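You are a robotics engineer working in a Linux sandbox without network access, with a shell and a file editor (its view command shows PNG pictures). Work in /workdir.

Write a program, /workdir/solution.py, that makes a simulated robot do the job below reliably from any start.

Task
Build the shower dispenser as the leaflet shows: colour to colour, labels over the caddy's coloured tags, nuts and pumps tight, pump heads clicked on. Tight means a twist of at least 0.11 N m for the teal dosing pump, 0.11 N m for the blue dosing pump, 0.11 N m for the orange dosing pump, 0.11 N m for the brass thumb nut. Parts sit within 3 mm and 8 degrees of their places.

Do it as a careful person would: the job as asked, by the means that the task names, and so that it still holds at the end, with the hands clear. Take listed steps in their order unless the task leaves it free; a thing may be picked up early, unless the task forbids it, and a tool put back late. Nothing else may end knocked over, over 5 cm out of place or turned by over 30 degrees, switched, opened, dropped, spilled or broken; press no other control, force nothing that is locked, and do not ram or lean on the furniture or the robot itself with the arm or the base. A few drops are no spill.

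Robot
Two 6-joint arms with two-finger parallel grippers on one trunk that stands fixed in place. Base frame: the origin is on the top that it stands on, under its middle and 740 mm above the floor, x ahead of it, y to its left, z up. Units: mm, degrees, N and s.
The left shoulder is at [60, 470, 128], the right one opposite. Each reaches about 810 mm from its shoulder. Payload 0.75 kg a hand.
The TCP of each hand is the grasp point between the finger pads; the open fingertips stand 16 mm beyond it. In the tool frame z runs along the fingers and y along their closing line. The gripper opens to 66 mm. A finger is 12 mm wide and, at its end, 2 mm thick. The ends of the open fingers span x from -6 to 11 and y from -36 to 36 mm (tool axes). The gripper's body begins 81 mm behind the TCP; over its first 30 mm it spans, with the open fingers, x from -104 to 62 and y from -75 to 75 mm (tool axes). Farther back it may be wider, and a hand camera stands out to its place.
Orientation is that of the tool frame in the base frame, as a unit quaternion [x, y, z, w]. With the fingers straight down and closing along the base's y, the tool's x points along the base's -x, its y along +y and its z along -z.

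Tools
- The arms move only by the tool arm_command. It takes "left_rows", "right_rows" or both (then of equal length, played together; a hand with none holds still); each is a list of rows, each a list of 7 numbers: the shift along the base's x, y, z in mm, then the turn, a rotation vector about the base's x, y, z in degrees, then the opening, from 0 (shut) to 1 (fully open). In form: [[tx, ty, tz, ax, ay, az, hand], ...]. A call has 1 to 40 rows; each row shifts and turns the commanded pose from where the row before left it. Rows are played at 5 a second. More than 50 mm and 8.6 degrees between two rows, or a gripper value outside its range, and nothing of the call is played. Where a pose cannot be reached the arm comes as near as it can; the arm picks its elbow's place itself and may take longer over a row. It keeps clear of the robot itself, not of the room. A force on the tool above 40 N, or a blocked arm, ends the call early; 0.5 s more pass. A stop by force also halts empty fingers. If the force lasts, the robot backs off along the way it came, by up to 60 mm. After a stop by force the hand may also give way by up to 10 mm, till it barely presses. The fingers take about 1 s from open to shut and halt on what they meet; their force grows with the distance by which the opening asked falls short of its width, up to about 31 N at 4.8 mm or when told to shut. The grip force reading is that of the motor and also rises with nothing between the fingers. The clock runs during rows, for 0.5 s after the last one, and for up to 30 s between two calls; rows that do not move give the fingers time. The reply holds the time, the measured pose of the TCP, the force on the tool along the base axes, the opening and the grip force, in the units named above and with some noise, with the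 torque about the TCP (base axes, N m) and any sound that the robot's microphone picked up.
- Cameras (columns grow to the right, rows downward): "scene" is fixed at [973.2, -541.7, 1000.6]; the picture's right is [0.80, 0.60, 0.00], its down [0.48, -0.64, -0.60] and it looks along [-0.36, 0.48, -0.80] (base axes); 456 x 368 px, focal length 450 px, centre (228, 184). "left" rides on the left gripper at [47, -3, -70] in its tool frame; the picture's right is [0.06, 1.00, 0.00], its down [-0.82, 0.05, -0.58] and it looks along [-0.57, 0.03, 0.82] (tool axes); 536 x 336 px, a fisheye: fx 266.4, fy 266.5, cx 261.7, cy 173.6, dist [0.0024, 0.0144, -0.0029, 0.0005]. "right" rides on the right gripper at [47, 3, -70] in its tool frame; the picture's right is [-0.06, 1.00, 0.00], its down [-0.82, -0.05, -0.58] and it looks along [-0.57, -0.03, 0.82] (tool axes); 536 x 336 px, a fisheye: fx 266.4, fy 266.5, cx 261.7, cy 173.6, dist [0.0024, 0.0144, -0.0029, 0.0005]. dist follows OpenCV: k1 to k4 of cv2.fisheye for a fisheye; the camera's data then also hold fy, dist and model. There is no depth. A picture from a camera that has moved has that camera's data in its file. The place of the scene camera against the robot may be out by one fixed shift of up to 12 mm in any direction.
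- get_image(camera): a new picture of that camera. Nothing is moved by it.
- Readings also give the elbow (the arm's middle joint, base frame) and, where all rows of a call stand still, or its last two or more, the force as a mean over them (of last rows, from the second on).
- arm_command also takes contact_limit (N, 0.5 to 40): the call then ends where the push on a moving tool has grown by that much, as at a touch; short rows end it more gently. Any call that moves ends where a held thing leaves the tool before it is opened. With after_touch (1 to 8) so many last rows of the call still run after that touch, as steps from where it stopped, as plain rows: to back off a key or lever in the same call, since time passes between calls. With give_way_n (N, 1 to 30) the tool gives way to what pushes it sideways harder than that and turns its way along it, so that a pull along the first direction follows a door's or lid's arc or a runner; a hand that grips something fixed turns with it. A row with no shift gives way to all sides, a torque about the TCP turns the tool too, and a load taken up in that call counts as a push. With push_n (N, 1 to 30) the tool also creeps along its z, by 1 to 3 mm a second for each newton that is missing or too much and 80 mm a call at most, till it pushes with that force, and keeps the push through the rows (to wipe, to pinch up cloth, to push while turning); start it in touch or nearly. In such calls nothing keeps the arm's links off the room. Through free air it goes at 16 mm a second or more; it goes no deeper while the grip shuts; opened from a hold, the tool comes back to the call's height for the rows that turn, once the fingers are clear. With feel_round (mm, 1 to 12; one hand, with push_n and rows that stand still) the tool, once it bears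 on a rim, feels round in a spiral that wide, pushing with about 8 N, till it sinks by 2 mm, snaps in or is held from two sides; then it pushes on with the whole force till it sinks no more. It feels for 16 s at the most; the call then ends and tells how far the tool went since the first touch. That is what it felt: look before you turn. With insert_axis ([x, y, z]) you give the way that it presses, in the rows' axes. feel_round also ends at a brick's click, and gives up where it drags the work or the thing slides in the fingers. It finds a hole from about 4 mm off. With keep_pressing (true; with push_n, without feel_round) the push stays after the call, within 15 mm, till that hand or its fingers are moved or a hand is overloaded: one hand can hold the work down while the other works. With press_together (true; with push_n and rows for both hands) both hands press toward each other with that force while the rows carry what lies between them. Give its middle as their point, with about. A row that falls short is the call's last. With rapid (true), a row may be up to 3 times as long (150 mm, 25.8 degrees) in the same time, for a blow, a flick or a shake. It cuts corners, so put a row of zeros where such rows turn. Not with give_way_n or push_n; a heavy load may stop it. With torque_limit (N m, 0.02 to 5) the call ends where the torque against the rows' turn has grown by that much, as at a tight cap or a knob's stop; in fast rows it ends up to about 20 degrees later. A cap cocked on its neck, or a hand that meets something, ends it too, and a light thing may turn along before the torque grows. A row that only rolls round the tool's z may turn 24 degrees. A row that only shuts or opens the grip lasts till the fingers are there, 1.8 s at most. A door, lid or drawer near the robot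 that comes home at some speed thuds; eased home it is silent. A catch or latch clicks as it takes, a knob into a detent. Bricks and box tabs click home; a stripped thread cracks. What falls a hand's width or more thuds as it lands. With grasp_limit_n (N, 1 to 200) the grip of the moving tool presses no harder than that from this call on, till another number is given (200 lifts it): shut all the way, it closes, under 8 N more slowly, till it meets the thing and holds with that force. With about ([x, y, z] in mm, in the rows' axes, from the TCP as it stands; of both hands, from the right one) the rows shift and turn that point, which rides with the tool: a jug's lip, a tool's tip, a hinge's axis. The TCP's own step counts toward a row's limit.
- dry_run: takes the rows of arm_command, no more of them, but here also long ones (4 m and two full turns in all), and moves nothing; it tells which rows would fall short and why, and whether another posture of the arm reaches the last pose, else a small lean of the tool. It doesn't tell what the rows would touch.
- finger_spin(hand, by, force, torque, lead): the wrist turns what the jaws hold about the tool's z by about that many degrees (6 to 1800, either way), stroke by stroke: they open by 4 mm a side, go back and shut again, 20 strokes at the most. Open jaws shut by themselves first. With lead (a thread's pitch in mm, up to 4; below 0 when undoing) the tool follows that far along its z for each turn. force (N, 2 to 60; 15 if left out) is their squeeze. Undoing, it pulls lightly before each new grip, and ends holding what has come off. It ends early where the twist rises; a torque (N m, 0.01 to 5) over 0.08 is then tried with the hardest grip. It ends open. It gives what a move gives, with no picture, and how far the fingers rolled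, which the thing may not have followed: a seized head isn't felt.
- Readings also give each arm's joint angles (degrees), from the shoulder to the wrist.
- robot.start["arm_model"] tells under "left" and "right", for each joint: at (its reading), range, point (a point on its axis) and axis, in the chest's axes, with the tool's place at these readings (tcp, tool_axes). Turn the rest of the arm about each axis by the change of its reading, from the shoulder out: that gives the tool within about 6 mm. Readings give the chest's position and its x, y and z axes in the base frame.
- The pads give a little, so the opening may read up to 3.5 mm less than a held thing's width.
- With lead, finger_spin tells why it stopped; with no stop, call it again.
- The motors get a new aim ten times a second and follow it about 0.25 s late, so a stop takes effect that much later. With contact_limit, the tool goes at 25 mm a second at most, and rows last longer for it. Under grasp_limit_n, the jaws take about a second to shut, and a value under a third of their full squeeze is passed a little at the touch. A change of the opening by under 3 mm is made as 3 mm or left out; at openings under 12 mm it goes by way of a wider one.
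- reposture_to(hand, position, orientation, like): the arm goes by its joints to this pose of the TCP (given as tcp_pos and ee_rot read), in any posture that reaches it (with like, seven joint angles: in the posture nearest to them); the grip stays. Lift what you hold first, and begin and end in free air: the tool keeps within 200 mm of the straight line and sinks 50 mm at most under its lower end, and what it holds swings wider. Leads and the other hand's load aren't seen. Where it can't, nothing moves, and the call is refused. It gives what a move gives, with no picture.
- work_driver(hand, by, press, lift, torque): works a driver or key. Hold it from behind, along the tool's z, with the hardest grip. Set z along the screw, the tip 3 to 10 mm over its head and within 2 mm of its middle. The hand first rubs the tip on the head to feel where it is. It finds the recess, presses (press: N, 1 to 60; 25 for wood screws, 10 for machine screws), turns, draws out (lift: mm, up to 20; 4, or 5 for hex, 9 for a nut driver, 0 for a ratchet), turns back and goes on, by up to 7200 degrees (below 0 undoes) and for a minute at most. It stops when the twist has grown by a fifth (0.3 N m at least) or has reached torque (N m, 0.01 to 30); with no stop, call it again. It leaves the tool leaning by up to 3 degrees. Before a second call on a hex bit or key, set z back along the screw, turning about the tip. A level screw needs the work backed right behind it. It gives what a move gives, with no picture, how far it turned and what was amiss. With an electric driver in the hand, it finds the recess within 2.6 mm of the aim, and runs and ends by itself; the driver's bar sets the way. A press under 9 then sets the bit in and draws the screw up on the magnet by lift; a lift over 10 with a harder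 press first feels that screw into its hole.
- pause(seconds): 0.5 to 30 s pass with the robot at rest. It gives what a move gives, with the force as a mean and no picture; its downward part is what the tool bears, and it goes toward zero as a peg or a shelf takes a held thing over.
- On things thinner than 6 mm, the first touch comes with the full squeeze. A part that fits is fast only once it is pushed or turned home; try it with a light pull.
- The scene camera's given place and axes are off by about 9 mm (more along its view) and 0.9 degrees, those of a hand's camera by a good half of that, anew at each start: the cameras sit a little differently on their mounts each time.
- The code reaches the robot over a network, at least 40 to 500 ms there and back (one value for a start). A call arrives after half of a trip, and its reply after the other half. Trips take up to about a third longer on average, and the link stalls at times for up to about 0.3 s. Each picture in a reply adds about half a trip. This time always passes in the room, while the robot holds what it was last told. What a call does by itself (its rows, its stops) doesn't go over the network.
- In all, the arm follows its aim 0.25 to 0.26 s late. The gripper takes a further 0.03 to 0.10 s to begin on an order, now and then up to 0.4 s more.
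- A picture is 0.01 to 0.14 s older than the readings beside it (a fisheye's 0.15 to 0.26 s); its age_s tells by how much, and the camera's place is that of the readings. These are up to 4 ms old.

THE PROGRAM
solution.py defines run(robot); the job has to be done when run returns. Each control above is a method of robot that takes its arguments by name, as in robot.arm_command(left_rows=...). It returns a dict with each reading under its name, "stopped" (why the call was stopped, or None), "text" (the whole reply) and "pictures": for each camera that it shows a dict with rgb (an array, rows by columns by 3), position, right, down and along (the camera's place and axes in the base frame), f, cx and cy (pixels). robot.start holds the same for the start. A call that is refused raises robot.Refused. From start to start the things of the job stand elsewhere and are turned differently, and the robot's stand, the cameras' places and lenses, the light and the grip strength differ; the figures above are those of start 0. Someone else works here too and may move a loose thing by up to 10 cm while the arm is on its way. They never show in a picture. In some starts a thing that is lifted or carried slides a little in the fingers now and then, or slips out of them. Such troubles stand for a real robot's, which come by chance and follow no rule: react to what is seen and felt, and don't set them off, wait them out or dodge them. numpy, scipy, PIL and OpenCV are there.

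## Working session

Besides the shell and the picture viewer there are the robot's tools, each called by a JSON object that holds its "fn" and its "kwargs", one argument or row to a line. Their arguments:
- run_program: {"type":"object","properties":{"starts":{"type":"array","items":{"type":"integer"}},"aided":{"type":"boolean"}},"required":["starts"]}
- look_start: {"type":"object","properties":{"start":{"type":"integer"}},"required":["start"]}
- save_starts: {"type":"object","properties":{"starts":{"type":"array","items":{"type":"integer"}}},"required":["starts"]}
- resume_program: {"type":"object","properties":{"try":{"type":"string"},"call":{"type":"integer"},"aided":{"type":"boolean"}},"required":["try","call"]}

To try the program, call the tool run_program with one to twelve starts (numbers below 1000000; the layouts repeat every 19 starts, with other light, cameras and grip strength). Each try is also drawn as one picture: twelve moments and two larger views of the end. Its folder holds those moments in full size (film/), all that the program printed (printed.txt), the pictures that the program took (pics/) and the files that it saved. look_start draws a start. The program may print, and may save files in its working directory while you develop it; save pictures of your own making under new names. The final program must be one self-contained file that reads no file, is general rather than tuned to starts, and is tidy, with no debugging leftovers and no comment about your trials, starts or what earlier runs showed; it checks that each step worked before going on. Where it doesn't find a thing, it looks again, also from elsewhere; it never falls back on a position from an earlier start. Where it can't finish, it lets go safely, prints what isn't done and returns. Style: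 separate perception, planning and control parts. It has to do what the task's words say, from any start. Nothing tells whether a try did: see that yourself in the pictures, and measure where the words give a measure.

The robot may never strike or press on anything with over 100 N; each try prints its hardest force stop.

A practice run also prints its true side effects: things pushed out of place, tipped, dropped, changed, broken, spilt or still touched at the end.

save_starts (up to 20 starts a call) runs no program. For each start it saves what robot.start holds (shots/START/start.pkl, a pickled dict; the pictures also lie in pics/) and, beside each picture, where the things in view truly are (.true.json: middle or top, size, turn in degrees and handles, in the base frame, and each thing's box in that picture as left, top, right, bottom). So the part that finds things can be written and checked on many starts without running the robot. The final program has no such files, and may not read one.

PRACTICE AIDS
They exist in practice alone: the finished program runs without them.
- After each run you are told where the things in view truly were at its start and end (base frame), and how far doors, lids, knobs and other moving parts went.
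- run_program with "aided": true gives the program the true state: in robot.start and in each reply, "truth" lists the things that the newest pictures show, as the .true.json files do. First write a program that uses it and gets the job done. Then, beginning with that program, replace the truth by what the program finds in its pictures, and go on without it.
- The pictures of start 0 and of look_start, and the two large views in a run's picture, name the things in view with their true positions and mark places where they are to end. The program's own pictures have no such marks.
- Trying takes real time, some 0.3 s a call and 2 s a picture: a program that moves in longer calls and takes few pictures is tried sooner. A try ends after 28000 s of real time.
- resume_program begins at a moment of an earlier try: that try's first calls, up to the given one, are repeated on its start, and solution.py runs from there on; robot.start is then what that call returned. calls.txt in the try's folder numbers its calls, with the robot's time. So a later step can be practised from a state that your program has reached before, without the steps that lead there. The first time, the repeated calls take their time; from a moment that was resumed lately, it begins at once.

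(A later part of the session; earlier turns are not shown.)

```bash
cd /workdir/dev; cat plan.py grasp.py
```

```text
from eyes import *
# ======================================================================================
# Planning: postures, routes and viewpoints
# ======================================================================================

NEVER = math.inf


def reach_cost(arm, T):
    """For a tool pose, or a stack of them: a cost for coming near the ends of the joints' ranges, the stretched arm
    or the straight wrist."""
    q = arm.model.rough_joints(T)
    low, high = np.array([-150, -90, 42, -65, 30, -145]), np.array([150, 62, 155, 65, 105, 145])
    strain = np.maximum(np.maximum(low - q, q - high), 0) @ (1, 1, 0.7, 0.2, 0.6, 0.4)
    return np.where(within_limits(q, 5), strain, NEVER)[()]


def ranked(options, surcharge, count=1000):
    """The best few of some (cost, option) pairs, as (cost, detail), once surcharge(option), which is dear to work
    out, has added its (cost, detail) to them."""
    best = []
    for cost, option in sorted(options, key=lambda pair: pair[0]):
        if cost >= (best[-1][0] if len(best) == count else NEVER):
            break
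        extra, detail = surcharge(option)
        if cost + extra < NEVER:
            best = sorted(best + [(cost + extra, detail)], key=lambda pair: pair[0])[:count]
    return best


def cheapest(options, surcharge):
    return (ranked(options, surcharge, 1) or [(NEVER, None)])[0]


def rises(arm, q):
    """Ways up from a posture, as (cost, waypoints). Where the arm runs out of reach, it leans the tool outward or
    draws it in."""
    T, ways = arm.model.tool(q), [(0, [q])]
    outward = unit((T[:3, 3] - SHOULDER[arm.side]) * (1, 1, 0))
    for give in (np.r_[0, 0, 0, 3 * np.cross(outward, Z)], np.r_[-10 * outward, 0, 0, 0]):
        way, given = [q], 0
        for height in range(30, 241, 30):
            for given in range(given, 16):
                higher = arm.model.rough_joints(stepped(shifted(T, height * Z), given * give))
                if within_limits(higher, 2) and higher[2] > min(q[2], 32) - 3:
                    break
            if not within_limits(higher) or np.abs(higher - way[-1]).max() > 40:
                break
            way = way + [higher]
            if height in (30, 60, 120, 180, 240) and (given or give[3:].any()):
                ways.append((height + 4 * given, way))
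    return ways + [(100 + 9 * angle, [q, q - angle * np.eye(6)[1]]) for angle in (13, 24, 36) if q[1] - angle > -85]


def route(arm, room, goal):
    """Joint waypoints that take the arm, with its load, clear of the room to the goal."""
    def measure(q):
        T = arm.model.tool(q)
        load = room.gap(moved(T @ arm.grip, shape_spheres(arm.load.shape))) if arm.load else room.FAR
        return min(room.arm_gap(arm.side, q, T, max(arm.width, arm.opening)), load), T[:3, 3]

    ends = [measure(arm.q), measure(goal)]

    @functools.lru_cache(None)
    def shortfall(a, b):
        worst = 0.0
        for q in np.linspace(a, b, 2 + int((np.abs(np.subtract(a, b)) / (2, 2, 3, 5, 4, 8)).max())):
            gap, place = measure(q)
            worst = max(worst, min([18] + [g - 1 + 0.15 * length(place - p) for g, p in ends]) - gap)
            if worst > 10:
                return NEVER
        return worst

    def danger(way):
        worst = 0.0
        for a, b in zip(way, way[1:]):
            worst = max(worst, shortfall(tuple(a), tuple(b)) if worst < NEVER else worst)
        return 60 * worst, way[1:]

    ups, downs = rises(arm, arm.q), rises(arm, goal)
    _, way = cheapest([(c + d, up + down[::-1]) for c, up in ups for d, down in downs], danger)
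    if way is None:
        raise Setback(f"no clear way for the {arm.side} arm")
    return way


def looking_at(arm, target, distance, outward, sideways, roll, aside=0.0):
    """The tool's pose, with these leans (away from the shoulder, and across) and this roll, in which the camera
    sees a target just over the fingertips, or that many degrees to the side."""
    R = rz(azimuth(target - SHOULDER[arm.side])) @ ry(-outward) @ rx(sideways) @ ry(180) @ rz(roll)
    return pose(R, target - R @ apply(arm.model.mount(), distance * unit(ry(aside) @ (0, -0.27, 1))))


def best_stand(arm, room, options):
    """The best of some (cost, tool pose) pairs that is clear of the room, as (cost, joint angles)."""
    def crowding(T):
        q = arm.model.rough_joints(T)
        return (0 if room.arm_gap(arm.side, q, T, FULL_OPENING) > 20 else NEVER), q

    return cheapest([(cost + 0.3 * reach_cost(arm, T), T) for cost, T in options], crowding)


def viewpoint(arm, room, target, distance, outward, sideways, roll):
    """Joint angles from which the camera sees a target as nearly as may be in the wanted way; None if there are none."""
    return best_stand(arm, room, [(abs(more) + farther / 3, looking_at(arm, target, distance + farther, outward + more, sideways, roll))
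                                  for more in (0, 8, 16, 24, 34, 45, -10, -20) for farther in (0, 40, 90)])[1]


def vantage(arms, world, subject, target, direction, distance):
    """An arm and joint angles from which its camera has a free sight of a target on the subject, from about this
    direction. None if there are none."""
    room, others, best = Room(world.placed()), world.placed(subject), (NEVER, None, None)
    near = [(shape, inv(T)) for shape, T in others if length(apply(T, shape.middle) - target) < shape.radius + distance]
    points = target + 12 * np.array([X, -X, Y, -Y, Z])
    for arm in arms:
        options = []
        for posture in itertools.product((-15, 0, 15, 30, 50), range(-40, 41, 20), range(-150, 151, 30), (-35, 0, 35)):
            T = looking_at(arm, target, distance, *posture)
            eye = apply(T, arm.model.mount()[:3, 3])
            off = angle_between(eye - target, direction)
            if off < 50 and reach_cost(arm, T) < NEVER:
                hidden = sum(shape.hides(apply(back, eye), apply(back, points)).sum() for shape, back in near)
                options.append((off + 0.1 * abs(posture[3]) + 12 * hidden, T))
        best = min(best, (*best_stand(arm, room, options), arm), key=lambda option: option[0])
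    return None if best[0] == NEVER else (best[2], best[1])


def lookouts(arm, world, view, hover, points):
    """A few tool poses near the hover from which the camera, past fingers and load, sees most of what lies round
    these points of the caddy."""
    whole, room = world.assembly(), Room(world.placed(arm.load))
    load = [(arm.load.shape, inv(arm.model.mount()) @ arm.grip)]
    worth = sum(np.exp(-np.linalg.norm(whole.points - point, axis=1) / 25) + 0.03 for point in points)

    def crowding(T):
        gap = min(room.hand_gap(T, arm.width), room.gap(moved(T @ arm.grip, shape_spheres(arm.load.shape))))
        return (0 if gap > 7 else NEVER), T

    options = []
    for far, heading, up in itertools.product((20, 40, 60), range(0, 360, 30), (0, 25, 50)):
        T = shifted(hover, far * rz(heading) @ X + up * Z)
        if reach_cost(arm, T) < NEVER:
            index = visible_edges(view, whole, inv(T @ arm.model.mount()) @ world.caddy.T, load)[0]
            options.append((math.hypot(far, up) / 50 + reach_cost(arm, T) / 40 - math.log(worth[index].sum() + 0.01), T))
    return [T for _, T in ranked(options, crowding, 3)]
from plan import *
# ======================================================================================
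# Planning: grasps and places
# ======================================================================================

STAND_OFF, SET_DOWN_RISE = 55.0, 25.0

# The tool's pose in the part's frame, and the part's width there.
Grasp = collections.namedtuple("Grasp", "G width")
# Who takes a part and how, the opening to come with, and the shifts that draw it clear.
Hold = collections.namedtuple("Hold", "arm grasp opening way_out")


def backed(T, distance):
    return T @ pose(p=-distance * Z)


def grasps(kind, T, floor):
    """(cost, grasp) for the ways in which the fingers can hold a part that lies at T."""
    for grip, lean in itertools.product(kind.grips, range(-150, 151, 10)):
        for heading in grip.headings:
            G = pose(rz(heading) @ ry(180 + lean), grip.height * Z) @ pose(p=-PAD_MIDDLE * X)
            tilt, roll = angle_between((T @ G)[:3, 2], -Z), math.degrees(math.asin(min(abs((T @ G)[2, 1]), 1)))
            if tilt > 75 or roll > 35:
                continue
            back = 0.0
            for frame, lowest, opening in ((G, grip.lowest if abs(lean) <= 90 else -NEVER, grip.width),
                                           (T @ G, floor + 2.5, grip.width + 9)):
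                fingers = moved(frame, finger_spheres(round(opening)))
                back = max(back, (lowest - (fingers[:, 2] - fingers[:, 3]).min()) / max(-frame[2, 2], 0.05))
            if back <= 11:
                cost = grip.cost + (tilt / 20) ** 2 + min(abs(lean) / 25, 3) ** 2 + (roll / 10) ** 2 + (back / 6) ** 3
                yield cost, Grasp(backed(G, back), grip.width)


def access(arm, room, T, width):
    """The cost of coming to a grasp, or leaving it, along the fingers, and the opening to do it with."""
    def tightness(opening):
        q = arm.model.rough_joints(T)
        if room.arm_gap(arm.side, q, T, opening) < 0.3:
            return NEVER, opening
        gap = min(room.hand_gap(shifted(backed(T, back), 5 * Z), opening) for back in (0, 15, 35, STAND_OFF))
        return (NEVER if gap < 2 else 3 * max(0.0, min(6.5, (opening - width) / 2 - 1) - gap)), opening

    extra = 0.5 * reach_cost(arm, backed(T, STAND_OFF))
    return cheapest([(extra + cost, min(width + margin, FULL_OPENING)) for cost, margin in ((0, 16), (6, 9))], tightness)


def way_out(arm, room, T, grasp, shape):
    """The cost of drawing a grasped part clear of its surroundings till it can go straight up, and the shifts."""
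    load = moved(inv(grasp.G), shape_spheres(shape))

    def gap(shift):
        return min(room.hand_gap(shifted(T, shift), grasp.width), room.gap(moved(shifted(T, shift), load)))

    def scraping(way):
        corners, start, gone = [np.zeros(3), *way, way[-1] + 100 * Z], gap(np.zeros(3)), 0.0
        for a, b in zip(corners, corners[1:]):
            count = 1 + int(length(b - a) / 12)
            for shift in np.linspace(a, b, count + 1)[1:]:
                gone += length(b - a) / count
                if gap(shift) < min(start + 0.15 * gone, 5) - 1:
                    return NEVER, way
        return 0.5 * max(reach_cost(arm, shifted(T, shift)) for shift in way), way

    behind = azimuth(-T[:3, 2]) if T[2, 2] > -0.98 else azimuth(SHOULDER[arm.side] - T[:3, 3])
    ways = [(0, [22 * Z])] + [(4 + far / 15 + abs(turn) / 30 + 20 / up, [up * Z, up * Z + far * rz(behind + turn) @ X])
                              for far in (35, 70, 110) for turn in (0, -40, 40, -90, 90) for up in (22, 8)]
    return cheapest(ways, scraping)


def best_target(arm, world, part, grasp, targets, rise):
    """The cost of the best of some target poses for a part that is held like this and let down from that
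    height, and that pose."""
    eye = inv(arm.model.mount()) @ inv(grasp.G)
    ahead = apply(eye, -rise * Z)
    blind = 5 * (abs(ahead[1]) > 0.55 * ahead[2])

    def crowding(T):
        room, tool = Room(world.placed(part) + [(part.shape, T)]), T @ grasp.G
        cost = access(arm, room, tool, grasp.width)[0]
        if cost < NEVER:
            room = Room(world.placed(part))
            gap = min(room.hand_gap(shifted(tool, up * Z), grasp.width) for up in np.linspace(10, rise, 4))
            cost += NEVER if gap < 3 else 2 * max(0.0, 10 - gap)
        return cost, T

    tools = np.array(targets) @ grasp.G
    return cheapest(zip(blind + reach_cost(arm, tools) + 0.5 * reach_cost(arm, pose(p=rise * Z) @ tools), targets), crowding)


def holds(arms, world, part):
    """(cost, hold) for each way to take a part from where it lies, the best first."""
    around, with_part = Room(world.placed(part)), Room(world.placed())

    def taking(option):
        arm, grasp = option
        coming, opening = access(arm, with_part, part.T @ grasp.G, grasp.width)
        lifted = coming < NEVER and part is not world.caddy
        leaving, way = way_out(arm, around, part.T @ grasp.G, grasp, part.shape) if lifted else (0, [])
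        return coming + leaving, Hold(arm, grasp, opening, way)

    return ranked([(cost + reach_cost(arm, part.T @ grasp.G), (arm, grasp))
                   for cost, grasp in grasps(part.kind, part.T, world.floor(part.heart())) for arm in arms], taking)


def plan_transfer(world, part, choices, targets, rise):
    """The best of some holds for taking a part to one of the targets, as (cost, (hold, target))."""
    def placing(hold):
        cost, target = best_target(hold.arm, world, part, hold.grasp, targets, rise)
        return cost, (hold, target)

    return cheapest(choices, placing)


def free_places(world, part, keep_out):
    """Poses in which a part can rest on the bare table, well clear of everything."""
    room, spheres = Room(world.placed(part) + keep_out, -NEVER), shape_spheres(part.shape)
    poses = (world.resting(part.kind, part.kind.rests[0], (x, y), heading) for x in range(300, 601, 50)
             for y in range(-540, 541, 45) if room.gap(np.array([(x, y, 10, 25.0)])) > 20 for heading in range(0, 360, 30))
    return [T for T in poses if room.gap(moved(T, spheres)) > 20 and apply(T, spheres[:, :3])[:, 0].max() < 650]


def distinct(options, key):
    """Of some (cost, option) pairs, the cheapest for each value of key(option)."""
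    return list({key(option): (cost, option) for cost, option in sorted(options, key=lambda pair: -pair[0])}.values())


def plan_staging(arms, world, part, choices, targets, rise, keep_out):
    """The best way to set a part down on the table, so that it can be taken on from there to one of the targets
    with another grasp, as (cost, (hold, resting pose))."""
    places = np.array(free_places(world, part, keep_out))

    def attitude(option):
        return option[0].side, option[1].width, *np.round(5 * (places[0] @ option[1].G)[2, :3])

    def placing(option):
        return best_target(option[0], world, part, option[1], targets, rise)[0], option

    def least(options):
        return np.min([np.full(len(places), NEVER)] + [cost + reach_cost(o[0], places @ o[1].G) for cost, o in options], axis=0)

    def both_ways(k):
        room = Room(world.placed(part) + keep_out + [(part.shape, places[k])])
        onward = cheapest([(cost + reach_cost(arm, places[k] @ grasp.G), (arm, room, places[k] @ grasp.G, grasp.width))
                           for cost, (arm, grasp) in seconds], lambda option: access(*option))[0]
        cost, plan = plan_transfer(world, part, firsts, [places[k]], SET_DOWN_RISE) if onward < NEVER else (NEVER, None)
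        return cost + onward - bound[k], plan

    options = [(cost, (arm, grasp)) for cost, grasp in grasps(part.kind, places[0], 0) for arm in arms]
    firsts = distinct(choices, attitude)
    seconds = distinct(ranked(options if part.kind.period else distinct(options, attitude), placing), attitude)
    bound = least(firsts) + least(seconds)
    far = np.linalg.norm(places[:, :2, 3] - part.T[:2, 3], axis=1)
    return cheapest(sorted(zip(bound + far / 60, range(len(places))))[:80], both_ways)


def alike(T, period):
    """The poses that serve as well as T."""
    return [T @ pose(rz(turn)) for turn in range(0, 360, period or 15)]


def screwing_pose(point, heading):
    return pose(rz(heading) @ ry(180), point)


def screwing_cost(arm, point):
    """The cost of holding the tool straight down at a point, and a little over it."""
    heading = azimuth(point - SHOULDER[arm.side])
    return sum(reach_cost(arm, screwing_pose(point + up * Z, heading)) for up in (0, 18))


def footprint_gaps(T, things):
    """How far each thing is from the footprint of the caddy at T."""
    base = Shape(5)
    base.boxes = np.array([[0, 0, 0, 133, 39.5, 400, 0]])
    room = Room([(base, T)])
    return [room.distances(apply(t.T, t.shape.points)).min() for t in things]


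def caddy_places(arms, world):
    """(cost, pose, parts in the way) for places of the caddy at which the arms reach straight down to every screw."""
    screws = [(x, 0, NECK_TOP + 8) for x in SOCKETS + STUDS]
    fixed = [t for t in [world.leaflet] + world.trays if t.T is not None]
    loose = [t for t in world.things(world.caddy, *fixed) if t.seat is None]
    here, yaw, places = world.caddy.T, azimuth(world.caddy.T[:, 0]), []
    parts_side = np.sign(np.mean([t.T[1, 3] for t in world.pumps + world.heads if t.T is not None]))
    square = 90 + 180 * round((yaw - 90) / 180)
    for x, y, turn in itertools.product(range(330, 451, 8), range(-64, 65, 8), (0, -8, 8, -16, 16)):
        T = pose(rz(square + turn), (x, y, 0))
        cost = sum(min(screwing_cost(arm, apply(T, screw)) for arm in arms) for screw in screws)
        if cost < NEVER:
            gaps = footprint_gaps(T, fixed)
            cost += sum(NEVER if gap < 8 else max(0, 25 - gap) for gap in gaps)
        if cost < NEVER:
            way = [stepped(here, s * step_between(here, T)) for s in (0.33, 0.66)]
            on_the_way = np.min([footprint_gaps(P, fixed + loose) for P in way], axis=0)
            blocking = [t for t, passing, near in zip(loose, on_the_way[len(fixed):], footprint_gaps(T, loose))
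                        if passing < 12 or near < 30]
            if on_the_way[:len(fixed)].min(initial=NEVER) > 6:
                cost += 12 * len(blocking) - 0.12 * parts_side * y + 0.15 * abs(square + turn - yaw)
                places.append((cost, T, blocking))
    return sorted(places, key=lambda place: place[0])
```

```bash
cd /workdir/dev; cat control.py spy.py m_a.py devlib.py build.py mk.sh
```

```text
from grasp import *
# ======================================================================================
# Control
# ======================================================================================


class Arm:
    """Moves one arm to true poses. A joint comes to rest short of its aim by its friction, and sags under weight,
    so the aim is led by that much; slack is where in its band of friction each joint stands now, and strain how far
    the aim has run on beyond that."""

    FRICTION = np.array([0.3, 0.7, 0.45, 0.08, 0.06, 0.24])
    SAG = np.array([0.0, 0.18, 0.15, 0.7, 0.9, 0.0])
    LEAST_STEP = np.array([0.25, 0.25, 0.4, 0.0, 0.0, 0.0])

    def __init__(self, robot, side):
        self.robot, self.side = robot, side
        self.model = ArmModel(side, inv(self.read(robot.start)) @ View(robot.start["pictures"][side]).given)
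        self.slack, self.strain, self.opening = np.zeros(6), np.zeros(6), FULL_OPENING
        self.load = self.grip = None

    def read(self, reply):
        side = self.side
        T = pose(Rotation.from_quat(reply[f"{side}_ee_rot"]).as_matrix(), reply[f"{side}_tcp_pos"])
        self.q = joints_near(side, T, np.delete(reply[f"{side}_joint angles"], 2))
        self.width, self.force = reply[f"{side}_gripper_width"], np.array(reply[f"{side}_force"])
        self.twist = -T[:3, 2] @ reply[f"{side}_wrist_torque"]
        self.heard = " ".join(line for line in reply["text"].splitlines() if line.startswith("heard"))
        return T

    def tool(self):
        return self.model.tool(self.q)

    def aim(self, q, slack):
        return fk(self.side, q - self.SAG * weight_torques(self.side, q) + slack)

    def play(self, steps, most_turn=8.5, **options):
        """Plays steps of the commanded pose, and returns why they were stopped, if so."""
        rows = []
        for step in steps:
            pieces = math.ceil(max(length(step[:3]) / 49, length(step[3:]) / most_turn, 1))
            rows += [[*(step / pieces).tolist(), self.opening / FULL_OPENING]] * pieces
        for first in range(0, len(rows), 40):
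            reply = self.robot.arm_command(**{f"{self.side}_rows": rows[first:first + 40]}, **options)
            self.read(reply)
            if reply["stopped"]:
                self.slack, self.strain = np.zeros(6), np.zeros(6)
                return reply["stopped"]
        return None

    def paced(self, way, pace):
        """Joint angles, row by row, along a way; no row is longer than pace, and the ends are eased."""
        dense = [self.q]
        for q in way:
            dense += list(np.linspace(dense[-1], q, 2 + int(np.abs(q - dense[-1]).max() / 3))[1:])
        steps = [step_between(fk(self.side, a), fk(self.side, b)) for a, b in zip(dense, dense[1:])]
        effort = np.cumsum([0] + [max(length(s[:3]) / pace, length(s[3:]) / min(pace, 7.5), 1e-6) for s in steps])
        marks = np.cumsum([1.0] if effort[-1] < 0.4 else [0.6] + [1.0] * int(effort[-1]) + [0.5, 0.2])
        return np.array([np.interp(marks / marks[-1] * effort[-1], effort, joint) for joint in np.array(dense).T]).T

    def follow(self, way, pace=40.0, touch=None):
        """Goes through joint waypoints. With touch (N), it stops at such a push and tells whether it did."""
        aims, slack, last, run = [self.aim(self.q, self.slack)], self.slack, self.q, np.zeros(6)
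        for k, q in enumerate(self.paced(way, pace)):
            move = q - last
            run = np.where(move * run < 0, 0, run) + move
            slack = np.where(np.abs(run) > 0.05 + 0.3 * self.LEAST_STEP, np.sign(run) * self.FRICTION, slack)
            aims += [self.aim(last, (self.slack + 3 * slack) / 4)] * (k == 0) + [self.aim(q, slack)]
            last = q
        steps = [step_between(a, b) for a, b in zip(aims, aims[1:])] + [np.zeros(6)]
        stopped = self.play(steps, **({"contact_limit": touch} if touch else {}))
        if not stopped:
            self.note_lag(slack + last - self.q, run)
        elif not touch or "left the tool" in stopped:
            raise Setback(f"the {self.side} arm was stopped ({stopped})")
        return bool(stopped)

    def note_lag(self, lag, run):
        """Splits what the joints lag behind their aim, after running so far one way, into slack and strain."""
        self.slack = np.clip(lag, np.where(run > 0.6, self.FRICTION - 0.1, -self.FRICTION),
                             np.where(run < -0.6, 0.1 - self.FRICTION, self.FRICTION))
        self.strain = self.strain + lag - self.slack

    def relax(self):
        """Takes the aim back to where the tool is, after it has pressed or pulled on something."""
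        step = step_between(self.aim(self.q + self.strain, self.slack), self.aim(self.q, self.slack))
        self.strain = np.zeros(6)
        if length(step) > 1.5:
            self.play([step / 3] * 3 + [np.zeros(6)])

    def line(self, *poses, pace=15.0, touch=None):
        """Moves the tool along straight lines through true poses."""
        way, last = [], self.tool()
        for T in poses:
            step = step_between(last, T)
            count = 1 + int(max(length(step[:3]) / 12, length(step[3:]) / 4))
            way += [self.model.joints_for(stepped(last, step * (k + 1) / count)) for k in range(count)]
            last = T
        if any(q is None for q in way):
            raise Setback(f"the {self.side} arm cannot reach along that line")
        return self.follow(way, pace, touch)

    def shift(self, step, **options):
        return self.line(shifted(self.tool(), step), **options)

    def settle(self, T, point=(0, 0, 0), tolerance=0.7, span=50.0):
        """Brings a point of the tool, and what lies within span of it, over the place that it has in the pose T. The
        large joints cannot take very small steps, so the wrist makes up for those."""
        goal = self.model.joints_for(T)
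        if goal is None:
            raise Setback(f"the {self.side} arm cannot reach that pose")
        for k in range(10):
            now = self.tool()
            miss, turn = apply(T, point) - apply(now, point), step_between(now, T)[3:]
            steep = k < 4 and (abs(miss[2]) > 2 or length(turn[:2]) > 1.5 or length(miss[:2]) > 4)
            if not steep and max(length(miss[:2]), span * math.radians(abs(turn[2]))) < tolerance * (1 + 0.08 * k):
                break
            q = np.where(np.abs(goal - self.q) > self.LEAST_STEP, goal, self.q) if steep else self.q.copy()
            then = self.model.tool(q)
            left = np.r_[(apply(T, point) - apply(then, point))[:2], step_between(then, T)[5]]
            J = jacobian(self.side, q, point)[[0, 1, 5], 3:]
            q[3:] += (1.0 if steep else 0.7) * np.linalg.solve(J.T @ J + 0.03 * np.eye(3), J.T @ left)
            self.follow([q], 8.0)
        self.strain = np.zeros(6)
        self.tries = k  #D

    def stir(self, depth, radius, swing, point=(0, 0, 0)):
        """Goes down while the wrist takes a point of the tool round in small circles and swings it to and fro."""
        goal = self.model.joints_for(shifted(self.tool(), -depth * Z))
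        if goal is None:
            raise Setback(f"the {self.side} arm cannot reach that pose")
        J = jacobian(self.side, self.q, point)[[0, 1, 5], 3:]
        wrist = np.linalg.solve(J.T @ J + 0.03 * np.eye(3), J.T)
        slack = np.where(np.abs(goal - self.q) > 0.3 * self.LEAST_STEP + 0.05, np.sign(goal - self.q) * self.FRICTION, self.slack)
        aims = [self.aim(self.q, self.slack)]
        for k in range(1, 39):
            size = min(1, k / 8, (38 - k) / 4)
            sway = size * np.array([radius * math.cos(0.5 * k), radius * math.sin(0.5 * k), swing * math.sin(1.1 * k)])
            aims.append(self.aim(self.q + (goal - self.q) * k / 38 + np.r_[0, 0, 0, wrist @ sway], slack))
        stopped = self.play([step_between(a, b) for a, b in zip(aims, aims[1:])] + [np.zeros(6)])
        if stopped:
            raise Setback(f"the {self.side} arm was stopped ({stopped})")
        self.note_lag(slack + goal - self.q, np.zeros(6))

    def push(self, depth, force):
        """Pushes down, step by step, till a snap is heard, the force is reached or the aim has gone that deep; then
        takes the aim back. Returns whether it snapped."""
        gone, stopped, start = 0.0, None, self.tool()
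        while gone < depth and self.force[2] < force and not stopped and (gone == 0 or "snap" not in self.heard):
            step = 8.0 if self.force[2] < 8 and gone < 24 else 4.0
            stopped, gone = self.play([np.r_[0, 0, -step / 2, 0, 0, 0]] * 2 + [np.zeros(6)]), gone + step
        snapped = "snap" in self.heard
        note("pushed", gone, self.force, self.heard, stopped, step_between(start, self.tool()))  #D
        if not stopped:
            self.play([np.r_[0, 0, gone / 4, 0, 0, 0]] * 4 + [np.zeros(6)])
            self.slack = np.zeros(6)
        return snapped

    def set_fingers(self, opening):
        self.opening = float(np.clip(opening, 0, FULL_OPENING))
        self.play([np.zeros(6)] * 2)

    def roll(self, angle, pace=20.0, **options):
        """Turns the tool about its own axis, clockwise as seen from behind."""
        axis = self.aim(self.q, self.slack)[:3, 2]
        return self.play([np.r_[0, 0, 0, angle * axis], np.zeros(6)], pace, **options)
from job import *
cv2.setNumThreads(1)
import pickle, traceback, os
np.set_printoptions(precision=1,suppress=True,linewidth=220)
SPY=[]
def note(*a):
    def f(x):
        if isinstance(x,(float,np.floating)): return f'{x:.2f}'
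        if isinstance(x,np.ndarray): return '['+' '.join(f'{v:.1f}' for v in x.ravel())+']'
        if isinstance(x,tuple): return '('+' '.join(f(v) for v in x)+')'
        return str(x)
    print(f'#{SPY[0].n() if SPY else 0}',*map(f,a),flush=True)
import builtins; builtins.note=note
class Spy:
    """Records every call for offline replay."""
    def __init__(s, robot, base=0): s.robot=robot; s.start=robot.start; s.Refused=robot.Refused; s.calls=[('start',{},robot.start)]; s.base=base; SPY[:]=[s]
    def n(s): return s.base+len(s.calls)-1
    def __getattr__(s, name):
        if name.startswith('__'): raise AttributeError(name)
        def call(**kw):
            r=getattr(s.robot,name)(**kw); s.calls.append((name,kw,r))
            return r
        return call
    def save(s): pickle.dump(s.calls,open('calls.pkl','wb'))
    def truth(s,word):
        for _,_,r in s.calls[::-1]:
            T=[t for t in r.get('truth') or [] if word in t['name']]
            if T: return [(t['name'].split()[0],t['centre'],t['yaw'],t['tilt']) for t in T]
def everything(w): return [w.caddy,w.leaflet]+w.trays+w.parts
def state(j):
    w=j.world
    return dict(things=[{k:v for k,v in t.__dict__.items() if k not in ('kind','shape','seen')} for t in everything(w)],socket=w.socket,scene=j.eyes.scene.errors,
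        arms=[dict(mount=a.model.given_mount,errors=a.model.errors,slack=a.slack,strain=a.strain,opening=a.opening,grip=a.grip,load=a.load and a.load.name,q=a.q,width=a.width) for a in j.arms])
def checkpoint(j,tag):
    pickle.dump(state(j),open(f'ck_{j.robot.n()}.pkl','wb')); note('CHECKPOINT',tag,'t',[c[2]['time'] for c in j.robot.calls if 'time' in c[2]][-1],'cpu',round(time.process_time()))
def restore(robot,S):
    j=Job.__new__(Job); j.robot=robot; j.world=w=World(); j.views=[]; j.arms=[]
    for t,d in zip(everything(w),S['things']): t.__dict__.update(d)
    w.socket=S['socket']
    for side,d in zip(SIDES,S['arms']):
        a=Arm.__new__(Arm); a.robot=robot; a.side=side; a.model=ArmModel(side,d['mount']); a.model.errors=d['errors']
        a.strain=d.get('strain',np.zeros(6)); a.heard=''; a.force=np.zeros(3); a.slack,a.opening,a.grip,a.q,a.width=d['slack'],d['opening'],d['grip'],d['q'],d['width']; a.load=([t for t in everything(w) if t.name==d['load']]+[None])[0]; j.arms.append(a)
    j.eyes=Eyes(robot,w,j.arms); j.eyes.scene.errors=S['scene']
    return j
def begin(robot,ck=None):
    if ck is None: return Job(Spy(robot))
    return restore(Spy(robot,ck[1]),pickle.load(open(f'/workdir/runs/{ck[0]}/ck_{ck[1]}.pkl','rb')))

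def rel(j,word,fresh=True):
    """truth of things in the true caddy frame"""
    if fresh: j.robot.get_image(camera='scene')
    c=j.robot.truth('caddy')[0]; C=pose(rz(c[2]),(c[1][0],c[1][1],0))
    if C[:3,0]@j.world.caddy.T[:3,0]<0: C=C@pose(rz(180))
    return ' | '.join(f"{n} {apply(inv(C),p).round(1)} yaw {wrap(y-azimuth(C[:,0])):.1f} tilt {t}" for n,p,y,t in j.robot.truth(word) or [] if length(apply(inv(C),p)[:2]/(140,45))<1)+f' || caddy {np.round(c[1][:2],1)} {c[2]}'
builtins.rel=rel

TRUE={'locking bar':'locking bar','first nut':'brass thumb nut','second nut':'brass thumb nut','caddy':'dispenser caddy'}
for c in COLOURS: TRUE.update({c+' bottle':c+' pump bottle',c+' pump':c+' dosing pump',c+' pump head':c+' pump head'})
CENTRE={PUMP:(0,0,-23.8),HEAD:(0,-10.3,9),BOTTLE:(0,0,61),BAR:(0,0,3),NUT:(0,0,8),CADDY:(0,0,64)}
def tru(j,part):
    """true origin of a part in the true caddy frame (as if upright), from the newest truth"""
    if not j.robot.start.get('truth'): return ''
    j.robot.get_image(camera='scene')
    c=j.robot.truth('caddy'); T=j.robot.truth(TRUE[part.name])
    if not c or not T: return '|| ?'
    c=c[0]; C=pose(rz(c[2]),(c[1][0],c[1][1],0))
    if C[:3,0]@j.world.caddy.T[:3,0]<0: C=C@pose(rz(180))
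    n,p,y,t=min(T,key=lambda t:length(np.array(t[1])-part.heart()) if part.T is not None else 0)
    l=apply(inv(C),p)
    if length(l[:2]/(140,45))>1: return f'|| true {p} yaw {y} tilt {t}'
    return f"|| true {(l-CENTRE[part.kind]).round(1)} yaw {wrap(y-azimuth(C[:,0])):.0f} tilt {t} caddy {c[1][:2]} {c[2]}"
builtins.tru=tru; builtins.checkpoint=checkpoint
from spy import *
def run(robot):
    j=begin(robot)
    try: j.build(); note('DONE')
    except Exception: traceback.print_exc(file=__import__('sys').stdout)
    finally: j.robot.save()
from job import *
from crop import load, crop, tile
from PIL import Image, ImageDraw
import pickle, time, glob
np.set_printoptions(precision=2,suppress=True,linewidth=200)
def overlay(view,items,box=None,sc=3,gamma=.8):
    """items: (shape, world pose)"""
    box=box or (0,0,view.width,view.height); items=[(s,inv(view.camera)@T) for s,T in items]
    im=crop(view.rgb*(0.6+0.4*view.usable[...,None]),box,sc,False,gamma); d=ImageDraw.Draw(im)
    for k,(sh,T) in enumerate(items):
        idx,pix,nor=visible_edges(view,sh,T,[o for j,o in enumerate(items) if j!=k])
        if not len(idx): continue
        off,bel=edge_offsets(view,pix,nor,sh.paints[idx],.8)
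        for p,o in zip((pix-box[:2]+.5)*sc,bel): d.rectangle([p[0]-.5,p[1]-.5,p[0]+.5,p[1]+.5],fill='magenta' if o>.4 else 'red')
    return im
def around(view,sh,T,m=10):
    p=view.pixels_of(apply(T,sh.points)); lo=np.clip(p.min(0)-m,0,[view.width-20,view.height-20]); hi=np.maximum(np.minimum(p.max(0)+m,[view.width,view.height]),lo+20)
    return (int(lo[0]),int(lo[1]),int(hi[0]),int(hi[1]))
def zoom(v,sh,T,w=330,h=260,extra=(),m=10):
    b=around(v,sh,T,m); return overlay(v,[(sh,T),*extra],b,min(w/(b[2]-b[0]),h/(b[3]-b[1]),6))
from truthlib import start_truth
class Stub: pass
def rundir(tag): return sorted(glob.glob(f'/workdir/runs/{tag}'))[0]
def load_views(d,upto=None):
    C=pickle.load(open(d+'/calls.pkl','rb')); r=Stub(); r.start=C[0][2]; j=Job(r); V=[]
    for name,kw,rep in C[1:upto]:
        if name=='get_image':
            V.append(j.eyes.view(rep['pictures'][kw['camera']],dict(zip(SIDES,j.arms)).get(kw['camera']))); V[-1].truth=rep.get('truth')
        elif 'left_tcp_pos' in rep:
            for a in j.arms: a.read(rep)
    return j,V
NAMES={'caddy':'dispenser caddy','leaflet':'dispenser leaflet','parts tray':'pump parts tray','bottle tray':'pump bottle tray','locking bar':'locking bar','first nut':'brass thumb nut','second nut':'brass thumb nut'}
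for c in COLOURS: NAMES.update({c+' bottle':c+' pump bottle',c+' pump':c+' dosing pump',c+' pump head':c+' pump head'})
def centre(th):
    k=th.kind; return apply(th.T,{PUMP:(0,0,-23.8),HEAD:(0,-10.3,9),BOTTLE:(0,0,61),BAR:(0,0,3),NUT:(0,0,8),CADDY:(0,0,64),LEAFLET:(0,0,133),PARTS_TRAY:(0,0,49),BOTTLE_TRAY:(0,0,8)}[k])
def error(th,truth):
    c=[t for t in truth if t['name']==NAMES[th.name]]
    if th.T is None or not c: return None
    t=min(c,key=lambda t:length(centre(th)-t['centre'])); per={PUMP:0,NUT:0,BOTTLE:90,BAR:180,BOTTLE_TRAY:180,CADDY:180}.get(th.kind,360)
    return np.r_[centre(th)-t['centre'],wrap(azimuth(th.T[:,0])-t['yaw'],per) if per else 0]
import spy
def replay(d,ck):
    """job restored at checkpoint ck=(run,n); returns j, {call number: view} for the run d that was resumed there"""
    C=pickle.load(open(f'/workdir/runs/{d}/calls.pkl','rb')); r=Stub(); r.start=C[0][2]
    j=spy.restore(r,pickle.load(open(f'/workdir/runs/{ck[0]}/ck_{ck[1]}.pkl','rb'))); V={}
    base=int(open(f'/workdir/runs/{d}/calls.txt').read().split('\n')[-2].split()[0])-len(C)+1
    for n,(name,kw,rep) in enumerate(C):
        if n and name=='get_image':
            arm=dict(zip(SIDES,j.arms)).get(kw['camera']); v=V[n+base]=j.eyes.view(rep['pictures'][kw['camera']],arm); v.truth=rep.get('truth'); v.arm=arm; v.q=arm and arm.q.copy()
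        elif 'left_tcp_pos' in rep:
            for a in j.arms: a.read(rep)
    return j,V
def raw(v,sc=1,box=None): return crop(v.rgb,box or (0,0,v.width,v.height),sc,False,.8)

def session(d):
    """calls of a whole run, and a function at(n) giving (job restored at the last checkpoint before n, view of picture n)"""
    C=pickle.load(open(f'/workdir/runs/{d}/calls.pkl','rb')); cks=sorted(int(f.split('_')[-1][:-4]) for f in glob.glob(f'/workdir/runs/{d}/ck_*'))
    def at(n,j=None):
        r=Stub(); r.start=C[0][2]
        j=j or spy.restore(r,pickle.load(open(f'/workdir/runs/{d}/ck_{max(k for k in cks if k<=n)}.pkl','rb')))
        rep=[c[2] for c in C[:n] if 'left_tcp_pos' in c[2]][-1]
        for a in j.arms: a.read(rep)
        name,kw,rep=C[n]; assert name=='get_image',(n,name)
        arm=dict(zip(SIDES,j.arms)).get(kw['camera']); v=j.eyes.view(rep['pictures'][kw['camera']],arm); v.truth=rep.get('truth'); v.arm=arm; v.n=n
        return j,v
    return C,at
def pics(C,a,b): return [(n,C[n][1]['camera']) for n in range(a,min(b+1,len(C))) if C[n][0]=='get_image']
import re, sys
out = []
for f in sys.argv[1:]:
    src = open('/workdir/dev/' + f).read()
    names = [g[:-3] for g in sys.argv[1:]]
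    src = '\n'.join(l for l in src.split('\n') if not re.match(r'from (%s) import \*' % '|'.join(names), l))
    out.append(src.strip('\n'))
open('/workdir/solution.py', 'w').write('\n\n\n'.join(out) + '\n')
#!/bin/bash
cd /workdir/dev && python build.py geo.py kin.py shapes.py things.py room.py camera.py calib.py eyes.py plan.py grasp.py control.py job.py "$@" && python -m py_compile /workdir/solution.py
```

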